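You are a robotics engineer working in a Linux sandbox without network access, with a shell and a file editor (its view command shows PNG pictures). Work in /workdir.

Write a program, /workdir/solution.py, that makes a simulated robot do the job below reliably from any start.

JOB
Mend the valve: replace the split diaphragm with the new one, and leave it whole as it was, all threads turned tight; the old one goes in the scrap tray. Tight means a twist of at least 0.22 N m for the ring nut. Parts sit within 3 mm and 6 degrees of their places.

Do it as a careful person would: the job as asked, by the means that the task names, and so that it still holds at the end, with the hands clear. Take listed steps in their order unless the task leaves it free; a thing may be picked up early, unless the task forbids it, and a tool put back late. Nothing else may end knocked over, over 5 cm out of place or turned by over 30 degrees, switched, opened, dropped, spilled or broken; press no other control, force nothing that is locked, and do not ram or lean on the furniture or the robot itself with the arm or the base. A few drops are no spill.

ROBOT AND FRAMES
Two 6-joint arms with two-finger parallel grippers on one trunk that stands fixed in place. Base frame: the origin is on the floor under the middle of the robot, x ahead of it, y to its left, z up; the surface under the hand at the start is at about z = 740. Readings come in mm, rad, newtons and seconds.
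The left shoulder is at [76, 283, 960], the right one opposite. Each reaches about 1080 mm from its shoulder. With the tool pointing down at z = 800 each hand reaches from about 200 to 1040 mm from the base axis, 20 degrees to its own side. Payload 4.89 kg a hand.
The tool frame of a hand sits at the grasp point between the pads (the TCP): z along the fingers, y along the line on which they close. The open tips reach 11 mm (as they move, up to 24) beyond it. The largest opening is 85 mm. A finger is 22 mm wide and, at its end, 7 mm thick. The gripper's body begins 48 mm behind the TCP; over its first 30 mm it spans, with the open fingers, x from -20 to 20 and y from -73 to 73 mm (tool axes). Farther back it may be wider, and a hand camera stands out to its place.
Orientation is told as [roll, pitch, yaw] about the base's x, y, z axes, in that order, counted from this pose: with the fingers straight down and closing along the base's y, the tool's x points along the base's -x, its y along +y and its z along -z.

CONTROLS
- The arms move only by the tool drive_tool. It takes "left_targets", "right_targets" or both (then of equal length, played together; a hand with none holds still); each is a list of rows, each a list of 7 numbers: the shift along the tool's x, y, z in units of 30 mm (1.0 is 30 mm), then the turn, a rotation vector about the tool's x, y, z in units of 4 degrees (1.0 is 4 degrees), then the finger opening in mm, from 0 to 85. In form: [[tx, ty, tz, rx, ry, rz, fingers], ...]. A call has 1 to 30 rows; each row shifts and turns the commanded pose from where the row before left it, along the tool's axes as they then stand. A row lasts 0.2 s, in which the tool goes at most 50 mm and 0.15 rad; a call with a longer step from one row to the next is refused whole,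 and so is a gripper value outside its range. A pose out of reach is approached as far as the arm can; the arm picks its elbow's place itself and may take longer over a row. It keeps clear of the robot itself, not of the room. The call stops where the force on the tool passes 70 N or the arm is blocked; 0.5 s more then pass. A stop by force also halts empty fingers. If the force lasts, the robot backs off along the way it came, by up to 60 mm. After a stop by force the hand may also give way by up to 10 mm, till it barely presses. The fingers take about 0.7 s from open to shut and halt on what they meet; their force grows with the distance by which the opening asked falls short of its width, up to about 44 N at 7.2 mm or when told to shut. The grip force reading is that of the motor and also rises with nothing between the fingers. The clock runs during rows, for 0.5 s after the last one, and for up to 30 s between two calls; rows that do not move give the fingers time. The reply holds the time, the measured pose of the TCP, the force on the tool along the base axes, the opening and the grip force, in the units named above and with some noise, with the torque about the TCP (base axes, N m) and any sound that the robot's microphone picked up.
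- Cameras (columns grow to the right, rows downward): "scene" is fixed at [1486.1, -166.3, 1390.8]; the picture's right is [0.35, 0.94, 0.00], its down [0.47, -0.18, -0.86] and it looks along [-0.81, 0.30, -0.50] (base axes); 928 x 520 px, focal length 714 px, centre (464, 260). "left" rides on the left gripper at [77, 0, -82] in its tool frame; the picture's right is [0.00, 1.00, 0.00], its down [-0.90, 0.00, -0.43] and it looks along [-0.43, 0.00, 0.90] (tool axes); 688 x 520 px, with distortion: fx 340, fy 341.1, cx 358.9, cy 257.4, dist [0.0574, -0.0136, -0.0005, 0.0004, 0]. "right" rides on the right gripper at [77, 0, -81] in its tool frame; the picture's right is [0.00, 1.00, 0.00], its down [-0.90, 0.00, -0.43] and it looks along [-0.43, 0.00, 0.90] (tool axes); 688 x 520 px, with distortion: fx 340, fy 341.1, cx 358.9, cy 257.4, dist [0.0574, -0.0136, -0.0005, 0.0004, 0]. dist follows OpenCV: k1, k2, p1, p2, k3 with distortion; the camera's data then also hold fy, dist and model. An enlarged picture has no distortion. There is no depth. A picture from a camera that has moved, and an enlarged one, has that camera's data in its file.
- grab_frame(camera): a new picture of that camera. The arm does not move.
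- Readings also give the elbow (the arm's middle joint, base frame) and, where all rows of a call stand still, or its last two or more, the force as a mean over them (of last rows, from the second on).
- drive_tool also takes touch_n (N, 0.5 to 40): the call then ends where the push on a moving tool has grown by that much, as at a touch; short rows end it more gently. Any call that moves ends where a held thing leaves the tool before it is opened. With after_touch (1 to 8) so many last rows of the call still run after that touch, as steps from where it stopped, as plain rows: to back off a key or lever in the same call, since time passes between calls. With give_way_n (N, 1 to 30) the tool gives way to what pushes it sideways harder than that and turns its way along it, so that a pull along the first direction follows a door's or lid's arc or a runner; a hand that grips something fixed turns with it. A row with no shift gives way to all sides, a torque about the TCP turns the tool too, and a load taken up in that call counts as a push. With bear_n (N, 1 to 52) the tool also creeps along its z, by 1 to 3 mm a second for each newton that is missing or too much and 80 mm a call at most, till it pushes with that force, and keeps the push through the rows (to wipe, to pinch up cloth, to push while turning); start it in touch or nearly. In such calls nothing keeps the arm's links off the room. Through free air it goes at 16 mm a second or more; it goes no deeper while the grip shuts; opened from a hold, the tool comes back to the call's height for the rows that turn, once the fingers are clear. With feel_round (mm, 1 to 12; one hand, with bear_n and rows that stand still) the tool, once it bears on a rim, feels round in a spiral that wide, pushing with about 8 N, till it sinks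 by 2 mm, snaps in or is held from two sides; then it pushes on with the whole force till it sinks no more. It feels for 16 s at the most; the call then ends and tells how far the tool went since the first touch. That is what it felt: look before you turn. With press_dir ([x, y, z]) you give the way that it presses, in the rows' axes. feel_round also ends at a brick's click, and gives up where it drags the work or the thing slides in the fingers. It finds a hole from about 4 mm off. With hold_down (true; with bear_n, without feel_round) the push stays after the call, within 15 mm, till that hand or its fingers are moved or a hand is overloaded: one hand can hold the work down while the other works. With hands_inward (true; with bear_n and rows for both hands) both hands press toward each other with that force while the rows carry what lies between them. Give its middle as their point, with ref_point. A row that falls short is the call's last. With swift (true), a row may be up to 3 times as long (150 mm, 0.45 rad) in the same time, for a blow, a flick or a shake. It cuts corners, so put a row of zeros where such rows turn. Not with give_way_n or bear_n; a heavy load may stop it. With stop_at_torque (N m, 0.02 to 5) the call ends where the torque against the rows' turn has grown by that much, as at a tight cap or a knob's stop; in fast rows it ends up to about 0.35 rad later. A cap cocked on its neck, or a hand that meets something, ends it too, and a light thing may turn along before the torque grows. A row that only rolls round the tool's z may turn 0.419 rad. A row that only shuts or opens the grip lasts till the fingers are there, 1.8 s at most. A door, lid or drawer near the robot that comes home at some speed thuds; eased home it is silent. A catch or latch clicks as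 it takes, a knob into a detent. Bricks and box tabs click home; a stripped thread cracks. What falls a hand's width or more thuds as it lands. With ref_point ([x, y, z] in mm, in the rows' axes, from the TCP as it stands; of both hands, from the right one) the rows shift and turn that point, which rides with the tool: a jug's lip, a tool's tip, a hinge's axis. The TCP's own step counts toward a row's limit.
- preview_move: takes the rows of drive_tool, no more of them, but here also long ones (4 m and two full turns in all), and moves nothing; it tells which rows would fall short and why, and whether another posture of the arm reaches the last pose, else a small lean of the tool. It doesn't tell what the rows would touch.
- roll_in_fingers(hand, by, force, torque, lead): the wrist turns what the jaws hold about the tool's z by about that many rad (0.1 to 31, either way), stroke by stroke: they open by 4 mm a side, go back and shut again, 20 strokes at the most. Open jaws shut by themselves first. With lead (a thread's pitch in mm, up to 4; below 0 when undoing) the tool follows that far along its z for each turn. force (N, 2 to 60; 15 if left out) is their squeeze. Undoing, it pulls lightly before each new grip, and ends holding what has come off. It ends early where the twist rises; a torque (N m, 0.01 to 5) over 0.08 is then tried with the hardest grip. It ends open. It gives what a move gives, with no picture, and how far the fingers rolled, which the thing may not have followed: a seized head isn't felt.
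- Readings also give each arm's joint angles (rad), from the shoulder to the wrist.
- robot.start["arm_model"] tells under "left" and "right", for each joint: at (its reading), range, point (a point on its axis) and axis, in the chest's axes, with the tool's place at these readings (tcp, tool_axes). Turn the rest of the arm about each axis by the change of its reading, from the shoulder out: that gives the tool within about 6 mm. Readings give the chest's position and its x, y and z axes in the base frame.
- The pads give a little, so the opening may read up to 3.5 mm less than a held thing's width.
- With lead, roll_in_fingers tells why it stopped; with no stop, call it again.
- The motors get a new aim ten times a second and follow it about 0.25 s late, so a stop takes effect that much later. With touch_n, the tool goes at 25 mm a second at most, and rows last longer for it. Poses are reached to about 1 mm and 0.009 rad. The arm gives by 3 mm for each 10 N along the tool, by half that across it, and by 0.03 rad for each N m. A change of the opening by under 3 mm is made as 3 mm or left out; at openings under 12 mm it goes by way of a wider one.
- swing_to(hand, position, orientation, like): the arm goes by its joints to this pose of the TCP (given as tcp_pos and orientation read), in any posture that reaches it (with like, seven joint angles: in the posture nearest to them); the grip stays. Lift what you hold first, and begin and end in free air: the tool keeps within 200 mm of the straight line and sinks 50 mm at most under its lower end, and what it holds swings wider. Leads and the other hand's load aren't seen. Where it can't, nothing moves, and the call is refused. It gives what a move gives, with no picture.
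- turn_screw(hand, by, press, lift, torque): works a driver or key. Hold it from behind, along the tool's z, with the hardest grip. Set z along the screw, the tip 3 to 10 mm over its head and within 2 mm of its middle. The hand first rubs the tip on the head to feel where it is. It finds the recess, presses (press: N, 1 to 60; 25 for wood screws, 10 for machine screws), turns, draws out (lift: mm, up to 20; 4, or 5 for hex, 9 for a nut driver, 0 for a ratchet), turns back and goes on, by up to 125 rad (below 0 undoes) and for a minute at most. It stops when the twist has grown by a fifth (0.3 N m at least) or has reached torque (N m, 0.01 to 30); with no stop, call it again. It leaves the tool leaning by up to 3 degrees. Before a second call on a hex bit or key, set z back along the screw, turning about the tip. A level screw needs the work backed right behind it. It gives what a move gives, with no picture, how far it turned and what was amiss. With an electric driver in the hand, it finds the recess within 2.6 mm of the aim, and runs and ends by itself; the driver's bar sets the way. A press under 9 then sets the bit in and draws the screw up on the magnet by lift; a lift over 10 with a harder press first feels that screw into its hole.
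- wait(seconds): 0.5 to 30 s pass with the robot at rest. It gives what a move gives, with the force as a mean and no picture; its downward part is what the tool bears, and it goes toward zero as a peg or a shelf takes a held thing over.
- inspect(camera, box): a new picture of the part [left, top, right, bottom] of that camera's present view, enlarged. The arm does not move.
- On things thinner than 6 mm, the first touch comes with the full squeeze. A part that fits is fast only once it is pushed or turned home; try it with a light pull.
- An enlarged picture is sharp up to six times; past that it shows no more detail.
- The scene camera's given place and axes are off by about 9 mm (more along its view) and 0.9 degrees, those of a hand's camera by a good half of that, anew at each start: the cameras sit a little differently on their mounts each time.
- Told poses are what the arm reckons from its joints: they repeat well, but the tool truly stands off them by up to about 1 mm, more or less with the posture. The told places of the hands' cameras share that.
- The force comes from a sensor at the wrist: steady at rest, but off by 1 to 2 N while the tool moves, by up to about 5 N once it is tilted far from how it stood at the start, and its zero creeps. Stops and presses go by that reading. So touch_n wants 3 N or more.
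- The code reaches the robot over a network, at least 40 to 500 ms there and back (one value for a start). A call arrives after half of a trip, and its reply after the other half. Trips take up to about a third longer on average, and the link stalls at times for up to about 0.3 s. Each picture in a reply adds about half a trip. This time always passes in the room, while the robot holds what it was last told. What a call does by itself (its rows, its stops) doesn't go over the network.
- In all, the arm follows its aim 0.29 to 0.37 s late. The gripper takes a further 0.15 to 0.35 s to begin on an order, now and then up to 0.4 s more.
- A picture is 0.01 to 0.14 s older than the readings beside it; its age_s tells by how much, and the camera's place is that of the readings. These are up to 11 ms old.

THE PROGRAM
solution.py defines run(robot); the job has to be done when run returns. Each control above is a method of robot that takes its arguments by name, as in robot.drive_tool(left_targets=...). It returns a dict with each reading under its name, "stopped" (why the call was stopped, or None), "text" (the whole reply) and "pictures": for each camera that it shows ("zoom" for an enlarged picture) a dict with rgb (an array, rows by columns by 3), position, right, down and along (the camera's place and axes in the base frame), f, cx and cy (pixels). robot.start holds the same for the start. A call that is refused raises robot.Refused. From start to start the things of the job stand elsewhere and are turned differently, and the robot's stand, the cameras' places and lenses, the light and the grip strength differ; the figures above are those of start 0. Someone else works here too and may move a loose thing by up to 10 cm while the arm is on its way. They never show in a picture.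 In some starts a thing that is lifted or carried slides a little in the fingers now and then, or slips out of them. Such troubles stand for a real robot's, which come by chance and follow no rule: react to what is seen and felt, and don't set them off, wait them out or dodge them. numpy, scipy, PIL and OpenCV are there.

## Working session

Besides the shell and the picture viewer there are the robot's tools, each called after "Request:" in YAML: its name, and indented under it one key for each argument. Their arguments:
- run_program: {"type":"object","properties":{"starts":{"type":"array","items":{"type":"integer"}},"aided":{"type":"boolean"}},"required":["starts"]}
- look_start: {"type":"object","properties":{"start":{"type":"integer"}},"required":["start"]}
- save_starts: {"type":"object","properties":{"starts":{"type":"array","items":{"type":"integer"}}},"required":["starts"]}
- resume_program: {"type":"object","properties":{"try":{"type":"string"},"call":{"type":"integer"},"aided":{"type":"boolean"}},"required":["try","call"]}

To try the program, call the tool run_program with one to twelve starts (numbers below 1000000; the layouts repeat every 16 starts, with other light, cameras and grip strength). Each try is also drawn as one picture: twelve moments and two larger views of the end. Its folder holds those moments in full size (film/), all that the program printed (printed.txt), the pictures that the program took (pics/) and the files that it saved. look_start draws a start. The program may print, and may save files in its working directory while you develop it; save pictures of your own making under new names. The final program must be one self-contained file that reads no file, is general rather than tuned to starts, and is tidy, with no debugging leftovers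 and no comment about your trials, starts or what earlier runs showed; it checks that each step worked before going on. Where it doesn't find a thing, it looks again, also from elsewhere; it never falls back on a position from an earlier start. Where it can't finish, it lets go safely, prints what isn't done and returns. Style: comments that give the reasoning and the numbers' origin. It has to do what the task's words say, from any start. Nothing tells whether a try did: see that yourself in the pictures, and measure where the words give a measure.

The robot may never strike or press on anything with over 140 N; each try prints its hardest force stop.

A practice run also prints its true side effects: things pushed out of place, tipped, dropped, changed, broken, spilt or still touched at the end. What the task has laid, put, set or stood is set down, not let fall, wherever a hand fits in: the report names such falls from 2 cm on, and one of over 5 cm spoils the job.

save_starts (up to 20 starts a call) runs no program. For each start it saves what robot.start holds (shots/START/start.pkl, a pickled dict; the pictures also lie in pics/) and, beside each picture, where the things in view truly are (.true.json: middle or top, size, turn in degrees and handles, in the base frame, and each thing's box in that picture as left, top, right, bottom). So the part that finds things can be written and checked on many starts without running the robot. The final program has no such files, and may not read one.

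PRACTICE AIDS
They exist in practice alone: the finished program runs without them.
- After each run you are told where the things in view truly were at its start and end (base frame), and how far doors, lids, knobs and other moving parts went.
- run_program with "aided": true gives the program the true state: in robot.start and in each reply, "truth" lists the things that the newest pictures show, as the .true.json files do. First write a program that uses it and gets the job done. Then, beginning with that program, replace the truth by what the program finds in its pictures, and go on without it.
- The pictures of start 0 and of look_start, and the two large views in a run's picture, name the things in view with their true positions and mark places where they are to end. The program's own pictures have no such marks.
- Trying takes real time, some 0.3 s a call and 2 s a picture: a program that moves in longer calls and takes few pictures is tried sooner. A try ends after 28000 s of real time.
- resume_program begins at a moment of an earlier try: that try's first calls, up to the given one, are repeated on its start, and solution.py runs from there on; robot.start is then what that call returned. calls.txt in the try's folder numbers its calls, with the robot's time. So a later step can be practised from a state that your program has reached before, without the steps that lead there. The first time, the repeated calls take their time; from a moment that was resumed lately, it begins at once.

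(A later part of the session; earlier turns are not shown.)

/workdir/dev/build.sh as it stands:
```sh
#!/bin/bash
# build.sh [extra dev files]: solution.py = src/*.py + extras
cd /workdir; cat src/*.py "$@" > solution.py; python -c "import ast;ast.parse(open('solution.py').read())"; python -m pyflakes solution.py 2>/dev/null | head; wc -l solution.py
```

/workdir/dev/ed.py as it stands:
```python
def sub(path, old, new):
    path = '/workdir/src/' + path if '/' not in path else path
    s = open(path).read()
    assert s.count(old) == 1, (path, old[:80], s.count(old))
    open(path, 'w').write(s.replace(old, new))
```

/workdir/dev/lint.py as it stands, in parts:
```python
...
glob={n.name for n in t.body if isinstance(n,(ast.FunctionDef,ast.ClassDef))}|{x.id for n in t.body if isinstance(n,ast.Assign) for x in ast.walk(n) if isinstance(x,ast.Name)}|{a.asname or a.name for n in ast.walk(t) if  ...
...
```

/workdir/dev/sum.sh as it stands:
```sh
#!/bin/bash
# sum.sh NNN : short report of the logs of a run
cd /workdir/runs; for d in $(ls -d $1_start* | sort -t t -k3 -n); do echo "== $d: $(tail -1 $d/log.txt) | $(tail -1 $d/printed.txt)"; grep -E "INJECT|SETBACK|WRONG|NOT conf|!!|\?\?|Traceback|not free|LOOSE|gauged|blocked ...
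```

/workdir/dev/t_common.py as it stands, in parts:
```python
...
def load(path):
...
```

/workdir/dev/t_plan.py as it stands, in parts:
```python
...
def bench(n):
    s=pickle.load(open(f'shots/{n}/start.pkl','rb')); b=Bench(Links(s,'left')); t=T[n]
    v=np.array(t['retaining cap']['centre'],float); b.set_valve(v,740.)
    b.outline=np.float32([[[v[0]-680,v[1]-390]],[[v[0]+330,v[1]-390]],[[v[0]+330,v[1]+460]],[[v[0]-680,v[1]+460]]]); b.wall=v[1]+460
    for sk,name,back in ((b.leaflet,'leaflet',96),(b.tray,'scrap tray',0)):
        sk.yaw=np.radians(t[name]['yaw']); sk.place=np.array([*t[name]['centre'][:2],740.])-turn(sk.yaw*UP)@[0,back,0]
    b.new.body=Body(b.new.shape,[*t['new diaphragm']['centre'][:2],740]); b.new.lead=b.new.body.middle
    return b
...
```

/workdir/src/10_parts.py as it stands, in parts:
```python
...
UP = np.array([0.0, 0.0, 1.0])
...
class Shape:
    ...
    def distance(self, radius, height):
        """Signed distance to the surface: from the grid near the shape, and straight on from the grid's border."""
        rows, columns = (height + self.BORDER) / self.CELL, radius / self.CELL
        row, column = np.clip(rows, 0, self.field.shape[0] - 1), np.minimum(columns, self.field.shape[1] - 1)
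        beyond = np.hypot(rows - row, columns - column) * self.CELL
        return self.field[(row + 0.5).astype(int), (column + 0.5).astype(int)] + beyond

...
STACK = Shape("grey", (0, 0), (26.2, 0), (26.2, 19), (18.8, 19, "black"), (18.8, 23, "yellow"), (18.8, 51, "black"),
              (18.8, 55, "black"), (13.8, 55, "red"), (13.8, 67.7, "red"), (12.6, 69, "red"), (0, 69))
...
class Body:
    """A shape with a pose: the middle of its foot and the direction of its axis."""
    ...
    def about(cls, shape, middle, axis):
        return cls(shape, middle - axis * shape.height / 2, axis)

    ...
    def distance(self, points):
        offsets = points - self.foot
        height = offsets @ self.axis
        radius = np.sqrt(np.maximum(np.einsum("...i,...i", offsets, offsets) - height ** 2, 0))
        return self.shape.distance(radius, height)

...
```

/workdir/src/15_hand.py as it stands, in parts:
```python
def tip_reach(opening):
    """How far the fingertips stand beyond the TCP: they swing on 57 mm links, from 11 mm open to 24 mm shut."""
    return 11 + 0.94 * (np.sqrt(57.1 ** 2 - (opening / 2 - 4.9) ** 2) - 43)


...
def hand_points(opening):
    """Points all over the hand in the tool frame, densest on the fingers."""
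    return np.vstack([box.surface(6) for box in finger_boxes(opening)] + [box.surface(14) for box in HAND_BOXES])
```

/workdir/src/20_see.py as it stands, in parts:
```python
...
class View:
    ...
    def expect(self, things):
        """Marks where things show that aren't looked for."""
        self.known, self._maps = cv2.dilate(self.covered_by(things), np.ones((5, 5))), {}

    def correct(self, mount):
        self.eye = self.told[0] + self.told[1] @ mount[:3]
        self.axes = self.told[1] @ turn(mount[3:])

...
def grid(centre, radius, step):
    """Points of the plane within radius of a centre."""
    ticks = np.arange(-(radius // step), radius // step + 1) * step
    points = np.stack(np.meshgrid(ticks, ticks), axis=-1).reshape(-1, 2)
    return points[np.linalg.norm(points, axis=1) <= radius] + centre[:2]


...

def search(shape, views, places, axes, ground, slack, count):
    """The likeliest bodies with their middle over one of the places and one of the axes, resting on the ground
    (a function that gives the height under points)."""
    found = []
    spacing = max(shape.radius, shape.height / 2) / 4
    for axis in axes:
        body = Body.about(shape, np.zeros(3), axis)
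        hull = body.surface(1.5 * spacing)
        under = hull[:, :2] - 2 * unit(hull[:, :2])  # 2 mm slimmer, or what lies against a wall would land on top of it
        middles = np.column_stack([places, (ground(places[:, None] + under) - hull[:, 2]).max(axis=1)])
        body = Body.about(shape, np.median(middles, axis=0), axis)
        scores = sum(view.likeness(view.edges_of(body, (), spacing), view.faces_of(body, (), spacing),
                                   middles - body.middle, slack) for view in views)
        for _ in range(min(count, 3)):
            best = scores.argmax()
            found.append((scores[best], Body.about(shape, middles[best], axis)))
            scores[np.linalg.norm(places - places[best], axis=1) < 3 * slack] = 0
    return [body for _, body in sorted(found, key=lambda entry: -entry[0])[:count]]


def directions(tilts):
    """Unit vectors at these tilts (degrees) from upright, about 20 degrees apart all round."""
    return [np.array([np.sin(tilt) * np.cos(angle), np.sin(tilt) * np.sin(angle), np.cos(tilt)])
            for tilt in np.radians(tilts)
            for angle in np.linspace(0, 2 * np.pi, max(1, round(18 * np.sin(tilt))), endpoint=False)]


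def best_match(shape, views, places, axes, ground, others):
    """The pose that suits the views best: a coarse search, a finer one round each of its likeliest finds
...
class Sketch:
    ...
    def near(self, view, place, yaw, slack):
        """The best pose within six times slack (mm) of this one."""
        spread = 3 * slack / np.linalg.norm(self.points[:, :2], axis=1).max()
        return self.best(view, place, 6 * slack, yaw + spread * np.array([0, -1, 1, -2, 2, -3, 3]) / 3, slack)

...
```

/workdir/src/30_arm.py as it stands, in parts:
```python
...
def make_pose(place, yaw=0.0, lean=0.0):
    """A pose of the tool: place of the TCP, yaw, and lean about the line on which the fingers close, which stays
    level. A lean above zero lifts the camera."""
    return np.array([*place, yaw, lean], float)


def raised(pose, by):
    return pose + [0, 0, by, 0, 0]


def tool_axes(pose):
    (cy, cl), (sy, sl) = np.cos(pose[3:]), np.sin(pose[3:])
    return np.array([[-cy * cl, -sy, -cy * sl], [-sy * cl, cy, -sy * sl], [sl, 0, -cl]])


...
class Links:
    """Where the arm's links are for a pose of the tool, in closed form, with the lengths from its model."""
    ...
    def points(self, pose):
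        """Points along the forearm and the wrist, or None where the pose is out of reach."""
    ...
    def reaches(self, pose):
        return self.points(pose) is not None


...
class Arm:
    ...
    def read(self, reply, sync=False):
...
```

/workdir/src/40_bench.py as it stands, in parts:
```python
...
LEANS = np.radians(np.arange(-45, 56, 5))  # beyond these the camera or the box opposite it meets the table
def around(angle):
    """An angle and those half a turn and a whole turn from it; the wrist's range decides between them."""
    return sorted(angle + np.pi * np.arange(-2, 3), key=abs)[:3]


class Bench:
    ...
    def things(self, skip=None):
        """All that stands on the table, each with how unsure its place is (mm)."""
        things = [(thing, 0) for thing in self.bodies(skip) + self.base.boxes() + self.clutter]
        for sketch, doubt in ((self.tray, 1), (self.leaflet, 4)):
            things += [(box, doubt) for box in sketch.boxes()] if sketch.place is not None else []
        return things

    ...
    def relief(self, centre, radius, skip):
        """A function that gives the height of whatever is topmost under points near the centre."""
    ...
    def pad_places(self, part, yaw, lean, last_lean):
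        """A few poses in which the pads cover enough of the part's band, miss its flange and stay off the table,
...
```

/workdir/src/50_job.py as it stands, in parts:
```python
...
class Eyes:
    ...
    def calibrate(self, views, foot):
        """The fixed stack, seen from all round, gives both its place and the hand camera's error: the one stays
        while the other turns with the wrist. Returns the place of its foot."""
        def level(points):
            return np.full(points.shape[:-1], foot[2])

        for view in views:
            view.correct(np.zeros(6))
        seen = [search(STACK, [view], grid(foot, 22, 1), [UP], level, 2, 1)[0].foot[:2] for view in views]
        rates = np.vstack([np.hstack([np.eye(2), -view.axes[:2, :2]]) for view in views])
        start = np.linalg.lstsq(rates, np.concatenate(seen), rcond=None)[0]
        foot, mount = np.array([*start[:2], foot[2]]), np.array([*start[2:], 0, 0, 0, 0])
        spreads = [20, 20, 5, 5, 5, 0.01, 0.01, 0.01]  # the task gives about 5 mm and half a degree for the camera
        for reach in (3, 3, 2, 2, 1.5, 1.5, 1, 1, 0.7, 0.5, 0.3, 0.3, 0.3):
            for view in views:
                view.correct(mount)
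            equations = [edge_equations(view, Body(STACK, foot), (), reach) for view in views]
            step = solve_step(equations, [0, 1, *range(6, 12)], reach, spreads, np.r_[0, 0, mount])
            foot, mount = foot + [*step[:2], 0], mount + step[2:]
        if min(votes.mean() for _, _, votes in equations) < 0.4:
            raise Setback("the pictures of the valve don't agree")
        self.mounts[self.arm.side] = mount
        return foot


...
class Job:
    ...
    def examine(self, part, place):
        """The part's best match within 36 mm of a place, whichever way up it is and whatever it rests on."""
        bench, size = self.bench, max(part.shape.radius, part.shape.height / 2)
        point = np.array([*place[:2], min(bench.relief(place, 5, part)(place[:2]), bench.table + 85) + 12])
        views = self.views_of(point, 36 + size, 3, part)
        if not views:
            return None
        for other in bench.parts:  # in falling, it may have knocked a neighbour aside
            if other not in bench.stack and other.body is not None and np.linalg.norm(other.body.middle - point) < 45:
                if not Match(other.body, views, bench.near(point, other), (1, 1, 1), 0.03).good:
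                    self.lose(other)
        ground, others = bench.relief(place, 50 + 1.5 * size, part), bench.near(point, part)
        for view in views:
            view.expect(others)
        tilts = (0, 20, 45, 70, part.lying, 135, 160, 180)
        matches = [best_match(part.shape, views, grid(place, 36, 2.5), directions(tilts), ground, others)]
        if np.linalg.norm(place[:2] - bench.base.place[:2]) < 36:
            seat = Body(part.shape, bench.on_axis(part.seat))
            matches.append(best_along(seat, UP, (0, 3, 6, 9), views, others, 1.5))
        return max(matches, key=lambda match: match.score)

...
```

View /workdir/my/e110.png

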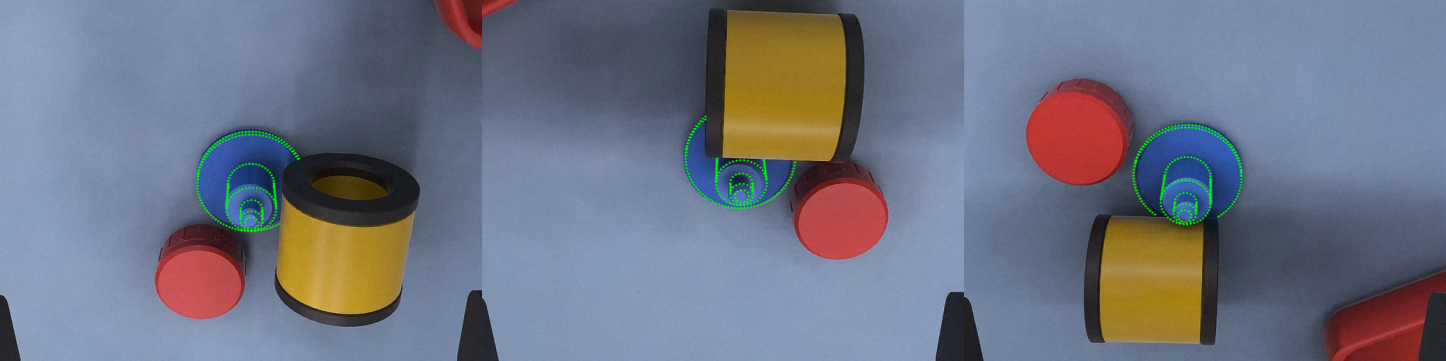

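View /workdir/runs/032_start108/film.png

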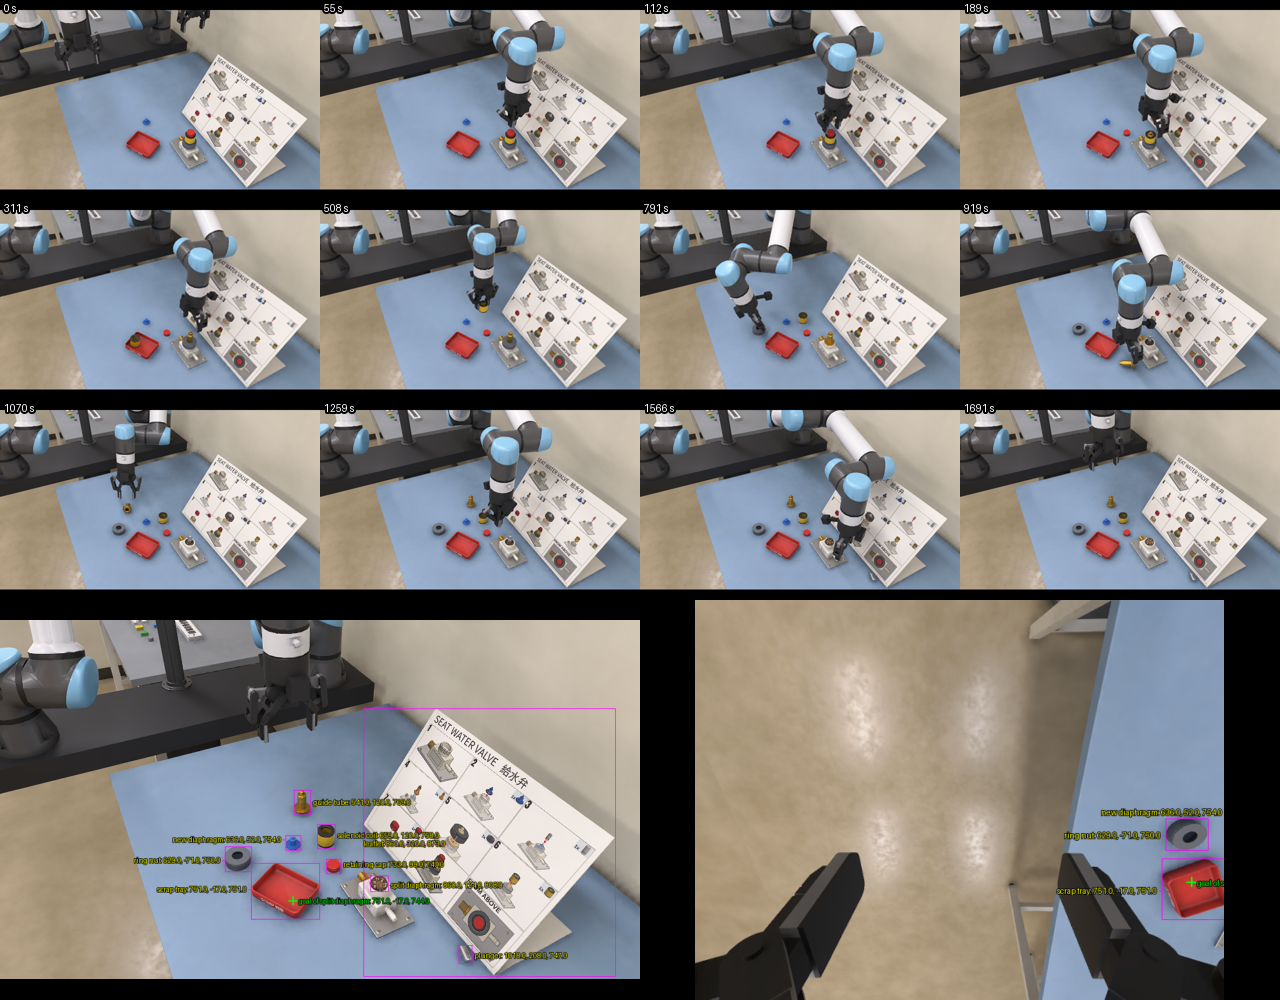

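```bash
cd /workdir && cat > dev/t_108.py <<'EOF'
exec(open('/workdir/dev/t_common.py').read())
d=load('/workdir/runs/032_start108/setback_544.pkl'); b=d['bench']; part=d['by']['plunger']
print(part.body.middle, part.body.axis, b.leaflet.place, np.degrees(b.leaflet.yaw), b.wall, d['state']['truth']['leaflet'])
def why(poses,points,things,room):
    for pose in poses:
        links=b.links.points(pose)
        if links is None: return 'reach'
        if links[:,1].max()>b.wall-85: return 'wall'
        girth=Links.RADIUS+room+20*abs(pose[4]); world=pose[:3]+points@tool_axes(pose).T
        if world[:,2].min()<b.table+room: return 'table'
        for k,(thing,doubt) in enumerate(things):
            low=world[world[:,2]<thing.top+room+doubt]
            if len(low) and thing.distance(low).min()<room+doubt: return f'hand{k}:{thing.distance(low).min():.0f}'
            low=links[links[:,2]<thing.top+girth]
            if len(low) and thing.distance(low).min()<girth+room+doubt+14: return f'link{k}:{thing.distance(low).min()-girth:.0f}'
    return 'ok'
print(len(b.things()))
body=part.body
for yaw in around(np.arctan2(body.axis[1],body.axis[0])):
    for lean in LEANS[::2]:
        ps=b.pad_places(part,yaw,lean,lean)
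        print(round(np.degrees(yaw)),round(np.degrees(lean)),[why([p],hand_points(part.width+7),b.things(),1)+('' if b.links.reaches(raised(p,65)) else '/65') for p in ps])
print('loose')
from collections import Counter
surface, slimmest = body.surface(3), 14
for lean in LEANS[::3]:
    row=[]
    for yaw in np.radians(np.arange(-180,181,30)):
        axes=tool_axes(make_pose(UP,yaw,lean)); across=(surface-body.middle)@axes[:,1]; opening=int(np.ptp(across))+8
        pose=make_pose(body.middle-axes@[0,-(across.max()+across.min())/2,tip_reach(slimmest)-3],yaw,lean)
        row.append(why([pose],hand_points(opening),b.things(),1)+('' if b.links.reaches(raised(pose,65)) else '/65'))
    print(round(np.degrees(lean)),row)
EOF
python dev/t_108.py
```

```text
[1017.46  208.46  746.  ] [ 0.95 -0.31  0.01] [858.04 227.01 740.34] 0.593109942436774 600.19135 {'name': 'leaflet', 'centre': [860.0, 320.0, 873.0], 'size': [420.0, 193.0, 265.0], 'yaw': 1.0, 'tilt': 0, 'foot_top_z': [740.0, 1005.0]}
19
-18 -45 ['hand16:-3', 'hand16:-3', 'hand16:-3', 'hand16:-3']
-18 -35 ['hand16:-3', 'hand16:-3', 'hand16:-3', 'hand16:-3']
-18 -25 ['hand16:-3', 'hand16:-3', 'hand16:-3', 'hand16:-3', 'hand16:-3']
-18 -15 ['hand16:-3/65', 'hand16:-3', 'reach/65', 'hand16:-3', 'reach/65']
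-18 -5 ['reach/65', 'reach/65', 'reach/65', 'reach/65', 'reach/65']
-18 5 ['reach/65', 'reach/65', 'reach/65', 'reach/65', 'reach/65']
-18 15 ['reach/65', 'reach/65', 'reach/65', 'reach/65', 'reach/65']
-18 25 ['reach/65', 'reach/65', 'reach/65', 'reach/65', 'reach/65']
-18 35 ['reach/65', 'reach/65', 'reach/65', 'reach/65']
-18 45 ['reach/65', 'reach/65', 'reach/65', 'reach/65']
-18 55 ['reach/65', 'reach/65', 'reach/65', 'reach/65']
162 -45 ['reach/65', 'reach/65', 'reach/65', 'reach/65']
162 -35 ['reach/65', 'reach/65', 'reach/65', 'reach/65']
162 -25 ['reach/65', 'reach/65', 'reach/65', 'reach/65', 'reach/65']
162 -15 ['reach/65', 'reach/65', 'reach/65', 'reach/65', 'reach/65']
162 -5 ['reach/65', 'reach/65', 'reach/65', 'reach/65', 'reach/65']
162 5 ['reach/65', 'reach/65', 'reach/65', 'reach/65', 'reach/65']
162 15 ['hand16:-3/65', 'hand16:-3', 'reach/65', 'hand16:-3', 'reach/65']
162 25 ['reach/65', 'reach/65', 'hand16:-3', 'hand16:-3', 'hand16:-3']
162 35 ['reach/65', 'reach/65', 'reach/65', 'reach/65']
162 45 ['reach/65', 'reach/65', 'reach/65', 'reach/65']
162 55 ['reach/65', 'reach/65', 'reach/65', 'reach/65']
-198 -45 ['reach/65', 'reach/65', 'reach/65', 'reach/65']
-198 -35 ['reach/65', 'reach/65', 'reach/65', 'reach/65']
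-198 -25 ['reach/65', 'reach/65', 'reach/65', 'reach/65', 'reach/65']
-198 -15 ['reach/65', 'reach/65', 'reach/65', 'reach/65', 'reach/65']
-198 -5 ['reach/65', 'reach/65', 'reach/65', 'reach/65', 'reach/65']
-198 5 ['reach/65', 'reach/65', 'reach/65', 'reach/65', 'reach/65']
-198 15 ['reach/65', 'reach/65', 'reach/65', 'reach/65', 'reach/65']
-198 25 ['reach/65', 'reach/65', 'reach/65', 'reach/65', 'reach/65']
-198 35 ['reach/65', 'reach/65', 'reach/65', 'reach/65']
-198 45 ['reach/65', 'reach/65', 'reach/65', 'reach/65']
-198 55 ['reach/65', 'reach/65', 'reach/65', 'reach/65']
loose
-45 ['reach/65', 'reach/65', 'reach/65', 'reach/65', 'table', 'table', 'table', 'table', 'reach/65', 'reach/65', 'reach/65', 'reach/65', 'reach/65']
-30 ['reach/65', 'reach/65', 'reach/65', 'reach/65', 'table', 'table', 'table', 'table', 'reach/65', 'reach/65', 'reach/65', 'reach/65', 'reach/65']
-15 ['reach/65', 'reach/65', 'reach/65', 'reach/65', 'reach/65', 'table/65', 'table/65', 'reach/65', 'reach/65', 'reach/65', 'reach/65', 'reach/65', 'reach/65']
0 ['reach/65', 'reach/65', 'reach/65', 'reach/65', 'reach/65', 'reach/65', 'reach/65', 'reach/65', 'reach/65', 'reach/65', 'reach/65', 'reach/65', 'reach/65']
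15 ['reach/65', 'reach/65', 'reach/65', 'reach/65', 'reach/65', 'reach/65', 'reach/65', 'reach/65', 'reach/65', 'reach/65', 'reach/65', 'table/65', 'reach/65']
30 ['reach/65', 'table', 'reach/65', 'reach/65', 'reach/65', 'reach/65', 'reach/65', 'reach/65', 'reach/65', 'reach/65', 'table', 'table', 'reach/65']
45 ['reach/65', 'table', 'reach/65', 'reach/65', 'reach/65', 'reach/65', 'reach/65', 'reach/65', 'reach/65', 'reach/65', 'table', 'table', 'reach/65']
```

```bash
cd /workdir && cat >> dev/t_108.py <<'EOF'
print('fine')
body=Body.about(body.shape,body.middle+[0,0,1],body.axis); surface=body.surface(3); part.body=body
for lean in np.radians([-45,-30,-20,-15]):
  for aside in (-7,7):
    row=[]
    for yaw in np.radians(np.arange(-105,16,15)):
        axes=tool_axes(make_pose(UP,yaw,lean)); across=(surface-body.middle)@axes[:,1]; opening=int(np.ptp(across))+8
        pose=make_pose(body.middle-axes@[aside,-(across.max()+across.min())/2,tip_reach(slimmest)-3],yaw,lean)
        row.append(why([pose],hand_points(slimmest),b.things(part),0.8)+'|'+why([pose],hand_points(opening),b.things(),1)+('' if b.links.reaches(raised(pose,65)) else '/65'))
    print(round(np.degrees(lean)),aside,row)
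EOF
python dev/t_108.py | sed -n '/fine/,$p'
```

```text
fine
-45 -7 ['reach|reach/65', 'reach|reach/65', 'wall|wall', 'wall|wall', 'table|table', 'table|table', 'table|table', 'table|table', 'table|table']
-45 7 ['reach|reach/65', 'reach|reach/65', 'wall|wall', 'hand15:-3|hand16:-3', 'hand15:-3|hand16:-3', 'hand15:-3|hand16:-3', 'hand15:-3|hand16:-3', 'hand15:-3|hand16:-3', 'hand0:-2|hand0:-2']
-30 -7 ['reach|reach/65', 'reach|reach/65', 'reach|reach/65', 'table|table', 'table|table', 'table|table', 'table|table', 'table|table', 'table|table']
-30 7 ['reach|reach/65', 'reach|reach/65', 'reach|reach/65', 'hand15:-2|hand16:-3', 'hand15:-3|hand16:-3', 'hand15:-3|hand16:-3', 'hand15:-3|hand16:-3', 'hand15:-3|hand16:-3', 'hand15:-2|hand16:-3']
-20 -7 ['reach|reach/65', 'reach|reach/65', 'reach|reach/65', 'table|table/65', 'table|table', 'table|table', 'table|table', 'table|table', 'table|table']
-20 7 ['reach|reach/65', 'reach|reach/65', 'reach|reach/65', 'reach|reach/65', 'hand15:-3|hand16:-3', 'hand15:-3|hand16:-3', 'hand15:-3|hand16:-3', 'hand15:-3|hand16:-3', 'hand15:-3|hand16:-3']
-15 -7 ['reach|reach/65', 'reach|reach/65', 'reach|reach/65', 'reach|reach/65', 'table|table/65', 'table|table', 'table|table', 'table|table', 'table|table/65']
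-15 7 ['reach|reach/65', 'reach|reach/65', 'reach|reach/65', 'reach|reach/65', 'reach|reach/65', 'reach|reach/65', 'reach|reach/65', 'reach|reach/65', 'reach|reach/65']
```

```bash
cd /workdir && dev/sum.sh 032 170 | grep -v "slipped out\|INJECT" | head -120; grep -n "np.full(p.shape\|def level\|np.full(points" src/*.py
```

```text
== 032_start96: end 681 calls, cpu 153 rss 364 | The valve is mended.
    ?? #21 leaflet off by 16: [865.8 365.  740.8] y2 truth [879.0, 459.0, 873.0] y1.0
    ?? #40 leaflet off by 1: [880.8 364.  740.8] y1 truth [879.0, 459.0, 873.0] y1.0
    ?? #351 leaflet off by 19: [862.3 365.  740.8] y2 truth [879.0, 459.0, 873.0] y1.0
   #357 hold yaw=-135 lean=0->0 LOOSE off=[ 0.4  0.4 -0.3] w=28.1
   #554 gauged [900.2 129.3 821.5] t0 truth [900, 129, 821] t0 [t0 s0.72 c0.69 sc81]
== 032_start98: end 784 calls, cpu 257 rss 374 | The valve is mended.
    !! #186 scrap tray moved [689.0, 69.0, 751.0] y24.0 -> [685.0, 73.0, 751.0] y27.0 t0
   #384 hold yaw=75 lean=-15->-15 LOOSE off=[ 0.3  0.5 -0.1] w=28.0
    !! #387 retaining cap moved [834.0, 50.0, 747.0] y0.0 -> [845.0, 46.0, 747.0] y-23.0 t0
   #407 NOT confirmed cap None truth [845, 46, 747] t0 n=1 [t1 s0.10 c0.71 sc-27 | t180 s0.10 c0.54 sc-24]
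== 032_start100: end 860 calls, cpu 199 rss 352 | The valve is mended.
    ?? #640 leaflet off by 13: [815.7 336.8 741.2] y13 truth [808.0, 430.0, 873.0] y13.0
== 032_start103: end 714 calls, cpu 165 rss 337 | The valve is mended.
    ?? #228 leaflet off by 13: [854.  252.8 739.9] y13 truth [846.0, 347.0, 873.0] y12.0
    !! #308 solenoid coil moved [800.0, 9.0, 758.0] y0.0 -> [803.0, -14.0, 758.0] y28.0 t0
   #330 NOT confirmed coil None truth [803, -14, 758] t0 n=1 [t0 s0.06 c0.24 sc-39 | t180 s0.05 c0.24 sc-40]
== 032_start104: end 852 calls, cpu 275 rss 352 | The valve is mended.
    !! #172 new diaphragm moved [750.0, 50.0, 754.0] y28.0 -> [756.0, 64.0, 754.0] y44.0 t0
    !! #172 ring nut moved [709.0, -99.0, 750.0] y140.0 -> [710.0, -117.0, 750.0] y138.0 t0
   #196 NOT confirmed ring nut None truth [710, -117, 750] t0 n=1 [t0 s0.05 c0.34 sc-39 | t180 s0.05 c0.29 sc-70]
   #212 NOT confirmed new diaphragm None truth [756, 64, 754] t0 n=1 [t0 s0.06 c0.45 sc-30 | t180 s0.04 c0.26 sc-22]
    !! #242 scrap tray moved [573.0, -41.0, 751.0] y27.0 -> [550.0, -48.0, 751.0] y31.0 t0
   #406 hold yaw=-150 lean=0->0 LOOSE off=[ 0.2 -0.   0.9] w=29.6
    ?? #436 leaflet off by 13: [878.3 233.5 740.3] y6 truth [881.0, 328.0, 873.0] y7.0
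    !! #492 split diaphragm moved [701.0, 42.0, 754.0] y0.0 -> [688.0, 109.0, 754.0] y2.0 t0
   #495 NOT confirmed split diaphragm None truth [688, 109, 754] t0 n=2 [t0 s0.01 c0.00 sc-29 | t180 s0.04 c0.00 sc-24]
   #641 spot [552.  -45.3 744.3] not free
== 032_start106: end 824 calls, cpu 163 rss 338 | The valve is mended.
    !! #90 scrap tray moved [757.0, 22.0, 751.0] y16.0 -> [737.0, 16.0, 751.0] y3.0 t0
== 032_start108: end 600 calls, cpu 296 rss 352 | Not done: the new diaphragm isn't on the valve; the plunger isn't on the valve; the guide tube isn't on the valve; the ring nut isn't on the valve; the coil isn't on the valve; the cap isn't on the valve; the split diaphragm isn't in the scrap tray; the ring nut isn't tight.
    !! #88 scrap tray moved [748.0, -14.0, 751.0] y31.0 -> [750.0, -20.0, 751.0] y30.0 t0
    !! #450 split diaphragm moved [850.0, 130.0, 801.0] y-1.0 -> [859.0, 125.0, 808.0] y7.0 t38
   #462 NOT confirmed plunger None truth [872, 118, 823] t47 n=2 []
   #544 SETBACK there is no room to take hold of the plunger at [912.7 148.  819.5]  astray=False
   #562 SETBACK there is no room to take hold of the plunger at [914.3 148.2 819.2]  astray=False
   #580 SETBACK there is no room to take hold of the plunger at [913.8 149.2 817.9]  astray=False
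   #598 SETBACK there is no room to take hold of the plunger at [913.3 148.1 819.3]  astray=False
== 032_start110: end 286 calls, cpu 124 rss 357 | Not done: the new diaphragm isn't on the valve; the coil isn't on the valve; the cap isn't on the valve; the split diaphragm isn't in the scrap tray.
    ?? #40 leaflet off by 14: [877.8 261.6 740.4] y-10 truth [908.0, 353.0, 873.0] y-10.0
    !! #76 new diaphragm moved [805.0, 49.0, 754.0] y159.0 -> [766.0, -27.0, 754.0] y127.0 t0
    !! #76 retaining cap moved [791.0, -21.0, 747.0] y1.0 -> [796.0, -43.0, 747.0] y22.0 t0
   #112 NOT confirmed new diaphragm None truth [766, -27, 754] t0 n=1 [t0 s0.02 c0.03 sc-16 | t180 s0.02 c0.03 sc-13]
   #206 SETBACK the new diaphragm is nowhere to be seen at [354.9 388.4 991.5]  astray=False
   #225 SETBACK the fingers met something on their way down to the coil at [774.2   0.  805. ]  astray=False
   #245 SETBACK the fingers met something on their way down to the coil at [773.    0.1 804.9]  astray=False
   #262 SETBACK the fingers met something on their way down to the coil at [764.9  -0.  805.8]  astray=False
   #284 SETBACK the fingers met something on their way down to the coil at [773.2  -0.2 805.2]  astray=False
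src/20_see.py:241:def level_grid(centre, radius, step):
src/50_job.py:47:        def level(points):
src/50_job.py:48:            return np.full(points.shape[:-1], foot[2])
src/50_job.py:138:        guesses = [search(STACK, [view], grid(place, 30, 2.5), [UP], lambda p: np.full(p.shape[:-1], foot), 2.5, 1)[0]
```

```bash
cd /workdir && python - <<'EOF'
exec(open('/workdir/dev/ed.py').read())
import inspect; print(inspect.getsource(sub) if False else '')
sub('20_see.py' if False else '/workdir/src/20_see.py', '''def search(shape, views, places, axes, ground, slack, count):''', '''def level_ground(z):
    return lambda points: np.full(points.shape[:-1], z)


def search(shape, views, places, axes, ground, slack, count):''')
EOF
cat dev/ed.py; git -C /workdir status 2>/dev/null | head -3; grep -n "level_ground" src/*.py
```

```text
def sub(path, old, new):
    path = '/workdir/src/' + path if '/' not in path else path
    s = open(path).read()
    assert s.count(old) == 1, (path, old[:80], s.count(old))
    open(path, 'w').write(s.replace(old, new))
src/20_see.py:246:def level_ground(z):
```

```bash
cd /workdir && python - <<'EOF'
exec(open('/workdir/dev/ed.py').read())
sub('50_job.py', '''        def level(points):
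            return np.full(points.shape[:-1], foot[2])

        for view in views:
            view.correct(np.zeros(6))
        seen = [search(STACK, [view], grid(foot, 22, 1), [UP], level, 2, 1)[0].foot[:2] for view in views]
''', '''        for view in views:
            view.correct(np.zeros(6))
        ground = level_ground(foot[2])
        seen = [search(STACK, [view], grid(foot, 22, 1), [UP], ground, 2, 1)[0].foot[:2] for view in views]
''')
sub('50_job.py', '''[UP], lambda p: np.full(p.shape[:-1], foot), 2.5, 1)[0]''', '''[UP], level_ground(foot), 2.5, 1)[0]''')
sub('50_job.py', '''        ground, others = bench.relief(place, 50 + 1.5 * size, part), bench.near(point, part)
        for view in views:
            view.expect(others)
        tilts = (0, 20, 45, 70, part.lying, 135, 160, 180)
        matches = [best_match(part.shape, views, grid(place, 36, 2.5), directions(tilts), ground, others)]
''', '''        others, axes = bench.near(point, part), directions((0, 20, 45, 70, part.lying, 135, 160, 180))
        for view in views:
            view.expect(others)
        # Mostly it rests on whatever is topmost, but it may also reach in under a pipe or a lying part.
        matches = []
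        for ground in (bench.relief(place, 50 + 1.5 * size, part), level_ground(bench.table)):
            if not any(match.good for match in matches):
                matches.append(best_match(part.shape, views, grid(place, 36, 2.5), axes, ground, others))
''')
EOF
dev/build.sh && python dev/lint.py
cat > dev/t_flat.py <<'EOF'
exec(open('/workdir/dev/t_common.py').read())
import sys
files=sorted(glob.glob('/workdir/runs/032_*/examine_*.pkl'))
k,n=int(sys.argv[1]),int(sys.argv[2])
NAMES={'coil': 'solenoid coil', 'cap': 'retaining cap'}
rng=np.random.default_rng(k)
for f in files[k::n]:
    d=load(f); b=d['bench']; views=d['views']; place=d['place']; true=d['part']
    if not views: continue
    # the right part on flat ground, and a part that is not there
    t=d['state']['truth'][NAMES.get(true.name,true.name)]
    true.body=None
    absent=[p for p in b.parts if p is not true and (p.body is None or np.linalg.norm((p.body.middle-place)[:2])>90)]
    out=f[14:]
    for part in [true]+([absent[rng.integers(len(absent))]] if absent else []):
        others=b.near(np.array([*place[:2],b.table+12]),part)
        for v in views: v.expect(others)
        m=best_match(part.shape,views,grid(place,36,2.5),directions((0,20,45,70,part.lying,135,160,180)),level_ground(b.table),others)
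        err=np.linalg.norm(m.body.middle-t['centre']) if part is true else -1
        out+=f" | {part.name} s{m.support:.2f} c{m.colour:.2f} {'GOOD' if m.good else 'likely' if m.likely else '-'} err{err:.0f}"
    print(out,flush=True)
EOF
nproc; (for k in 0 1 2 3; do OMP_NUM_THREADS=1 timeout 560 python dev/t_flat.py $k 4 > my/flat_$k.txt 2>&1 & done; wait); cat my/flat_*.txt | cut -c1-170
```

```text
1714 solution.py
unused: []
2
032_start100/examine_168.pkl | plunger s0.65 c0.83 GOOD err1 | cap s0.22 c0.39 - err-1
032_start100/examine_362.pkl | new diaphragm s0.75 c0.77 GOOD err2 | ring nut s0.16 c0.08 - err-1
032_start100/examine_619.pkl | guide tube s0.72 c0.83 GOOD err2 | plunger s0.27 c0.41 - err-1
032_start103/examine_173.pkl | ring nut s0.34 c0.19 - err72 | new diaphragm s0.00 c0.00 - err-1
032_start103/examine_322.pkl | guide tube s0.74 c0.74 GOOD err1 | plunger s0.28 c0.27 - err-1
032_start103/examine_472.pkl | plunger s0.66 c0.80 GOOD err1 | split diaphragm s0.18 c0.01 - err-1
032_start104/examine_222.pkl | new diaphragm s0.75 c0.88 GOOD err1 | split diaphragm s0.75 c0.00 - err-1
032_start104/examine_338.pkl | plunger s0.60 c0.59 GOOD err0 | split diaphragm s0.70 c0.00 - err-1
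032_start104/examine_565.pkl | split diaphragm s0.80 c0.75 GOOD err1 | plunger s0.27 c0.04 - err-1
032_start106/examine_268.pkl | split diaphragm s0.81 c0.64 GOOD err1 | cap s0.37 c0.11 - err-1
032_start106/examine_485.pkl | plunger s0.63 c0.67 GOOD err2 | ring nut s0.12 c0.09 - err-1
032_start108/examine_221.pkl | ring nut s0.75 c0.83 GOOD err1 | coil s0.15 c0.29 - err-1
032_start108/examine_377.pkl | guide tube s0.69 c0.87 GOOD err0 | ring nut s0.25 c0.03 - err-1
032_start108/examine_62.pkl | cap s0.81 c0.88 GOOD err1 | guide tube s0.14 c0.01 - err-1
032_start110/examine_90.pkl | coil s0.71 c0.80 GOOD err1 | cap s0.28 c0.65 - err-1
032_start96/examine_251.pkl | guide tube s0.67 c0.82 GOOD err2 | plunger s0.27 c0.01 - err-1
032_start96/examine_65.pkl | cap s0.77 c0.89 GOOD err1 | guide tube s0.13 c0.01 - err-1
032_start98/examine_319.pkl | guide tube s0.70 c0.79 GOOD err1 | ring nut s0.13 c0.02 - err-1
032_start98/examine_510.pkl | new diaphragm s0.71 c0.89 GOOD err1 | ring nut s0.22 c0.08 - err-1
032_start100/examine_216.pkl | split diaphragm s0.69 c0.37 GOOD err2 | ring nut s0.21 c0.01 - err-1
032_start100/examine_406.pkl | new diaphragm s0.76 c0.89 GOOD err2 | guide tube s0.17 c0.01 - err-1
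032_start100/examine_669.pkl | guide tube s0.64 c0.89 GOOD err2 | coil s0.20 c0.35 - err-1
032_start103/examine_213.pkl | ring nut s0.55 c0.76 GOOD err1 | cap s0.28 c0.03 - err-1
032_start103/examine_340.pkl | coil s0.79 c0.85 GOOD err1 | cap s0.34 c0.04 - err-1
032_start103/examine_65.pkl | cap s0.82 c0.86 GOOD err1 | new diaphragm s0.30 c0.00 - err-1
032_start104/examine_256.pkl | guide tube s0.68 c0.84 GOOD err1 | split diaphragm s0.29 c0.01 - err-1
032_start104/examine_379.pkl | plunger s0.59 c0.54 GOOD err1 | split diaphragm s0.29 c0.06 - err-1
032_start104/examine_610.pkl | split diaphragm s0.77 c0.75 GOOD err1 | cap s0.33 c0.13 - err-1
032_start106/examine_31.pkl | new diaphragm s0.74 c0.88 GOOD err2 | cap s0.28 c0.00 - err-1
032_start106/examine_538.pkl | plunger s0.57 c0.67 GOOD err2 | new diaphragm s0.17 c0.01 - err-1
032_start108/examine_290.pkl | guide tube s0.68 c0.79 GOOD err1 | new diaphragm s0.28 c0.01 - err-1
032_start108/examine_414.pkl | guide tube s0.74 c0.71 GOOD err1 | cap s0.23 c0.01 - err-1
032_start110/examine_104.pkl | cap s0.82 c0.88 GOOD err1 | plunger s0.34 c0.01 - err-1
032_start96/examine_103.pkl | coil s0.39 c0.11 - err60 | new diaphragm s0.38 c0.00 - err-1
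032_start96/examine_294.pkl | guide tube s0.65 c0.73 GOOD err1 | coil s0.21 c0.18 - err-1
032_start98/examine_131.pkl | ring nut s0.29 c0.35 - err35 | new diaphragm s0.37 c0.00 - err-1
032_start98/examine_356.pkl | plunger s0.55 c0.65 GOOD err1 | guide tube s0.21 c0.10 - err-1
032_start98/examine_557.pkl | new diaphragm s0.53 c0.56 GOOD err21 | ring nut s0.12 c0.00 - err-1
032_start100/examine_265.pkl | split diaphragm s0.74 c0.35 GOOD err2 | cap s0.37 c0.08 - err-1
032_start100/examine_482.pkl | plunger s0.54 c0.67 GOOD err2 | guide tube s0.14 c0.10 - err-1
032_start100/examine_707.pkl | guide tube s0.72 c0.79 GOOD err1 | split diaphragm s0.25 c0.06 - err-1
032_start103/examine_258.pkl | ring nut s0.75 c0.82 GOOD err1 | new diaphragm s0.23 c0.01 - err-1
032_start103/examine_382.pkl | plunger s0.61 c0.73 GOOD err1 | ring nut s0.24 c0.08 - err-1
032_start104/examine_186.pkl | guide tube s0.72 c0.83 GOOD err1 | cap s0.35 c0.00 - err-1
032_start104/examine_300.pkl | guide tube s0.78 c0.64 GOOD err1 | plunger s0.25 c0.00 - err-1
032_start104/examine_427.pkl | plunger s0.59 c0.59 GOOD err0 | split diaphragm s0.17 c0.01 - err-1
032_start106/examine_104.pkl | coil s0.79 c0.85 GOOD err2 | new diaphragm s0.34 c0.00 - err-1
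032_start106/examine_339.pkl | new diaphragm s0.75 c0.87 GOOD err2 | coil s0.16 c0.05 - err-1
032_start106/examine_64.pkl | cap s0.87 c0.77 GOOD err2 | ring nut s0.13 c0.04 - err-1
032_start108/examine_31.pkl | new diaphragm s0.76 c0.90 GOOD err2 | coil s0.14 c0.04 - err-1
032_start108/examine_458.pkl | plunger s0.00 c0.00 - err70 | cap s0.20 c0.00 - err-1
032_start110/examine_122.pkl | new diaphragm s0.78 c0.78 GOOD err1 | split diaphragm s0.78 c0.00 - err-1
032_start96/examine_140.pkl | coil s0.38 c0.16 - err60 | cap s0.28 c0.03 - err-1
032_start96/examine_31.pkl | new diaphragm s0.73 c0.87 GOOD err1 | split diaphragm s0.73 c0.00 - err-1
032_start98/examine_274.pkl | guide tube s0.66 c0.84 GOOD err1 | ring nut s0.22 c0.04 - err-1
032_start98/examine_401.pkl | plunger s0.58 c0.73 GOOD err1 | guide tube s0.18 c0.13 - err-1
032_start98/examine_65.pkl | cap s0.76 c0.91 GOOD err1 | new diaphragm s0.24 c0.00 - err-1
032_start100/examine_30.pkl | new diaphragm s0.76 c0.85 GOOD err1 | coil s0.16 c0.02 - err-1
032_start100/examine_534.pkl | plunger s0.55 c0.66 GOOD err1 | split diaphragm s0.20 c0.01 - err-1
032_start103/examine_103.pkl | cap s0.77 c0.91 GOOD err1 | new diaphragm s0.26 c0.00 - err-1
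032_start103/examine_31.pkl | new diaphragm s0.75 c0.89 GOOD err1 | plunger s0.31 c0.01 - err-1
032_start103/examine_425.pkl | plunger s0.56 c0.72 GOOD err1 | new diaphragm s0.27 c0.02 - err-1
032_start104/examine_206.pkl | ring nut s0.76 c0.89 GOOD err1 | cap s0.23 c0.03 - err-1
032_start104/examine_31.pkl | new diaphragm s0.78 c0.89 GOOD err1 | cap s0.29 c0.00 - err-1
032_start104/examine_491.pkl | split diaphragm s0.79 c0.75 GOOD err1 | coil s0.18 c0.11 - err-1
032_start106/examine_173.pkl | guide tube s0.22 c0.32 - err50 | new diaphragm s0.17 c0.00 - err-1
032_start106/examine_385.pkl | new diaphragm s0.74 c0.88 GOOD err2 | split diaphragm s0.74 c0.00 - err-1
032_start108/examine_151.pkl | coil s0.80 c0.39 GOOD err0 | new diaphragm s0.35 c0.00 - err-1
032_start108/examine_332.pkl | guide tube s0.69 c0.42 GOOD err1 | plunger s0.23 c0.00 - err-1
032_start108/examine_525.pkl | plunger s0.66 c0.61 GOOD err1 | ring nut s0.34 c0.27 likely err-1
032_start110/examine_31.pkl | new diaphragm s0.77 c0.86 GOOD err1 | guide tube s0.19 c0.01 - err-1
032_start96/examine_210.pkl | ring nut s0.67 c0.87 GOOD err1 | new diaphragm s0.15 c0.01 - err-1
032_start96/examine_332.pkl | plunger s0.50 c0.60 GOOD err1 | split diaphragm s0.49 c0.08 - err-1
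032_start98/examine_31.pkl | new diaphragm s0.76 c0.90 GOOD err1 | coil s0.15 c0.03 - err-1
032_start98/examine_417.pkl | cap s0.74 c0.91 GOOD err1 | guide tube s0.16 c0.02 - err-1
```

```bash
cd /workdir && dev/build.sh && python dev/lint.py; md5sum solution.py; cp solution.py dev/solution_plain_033.py; awk 'length>120' solution.py | wc -l
```

```text
1714 solution.py
unused: []
3020a0d30b5d2196604eb0a9858bde43  solution.py
0
```

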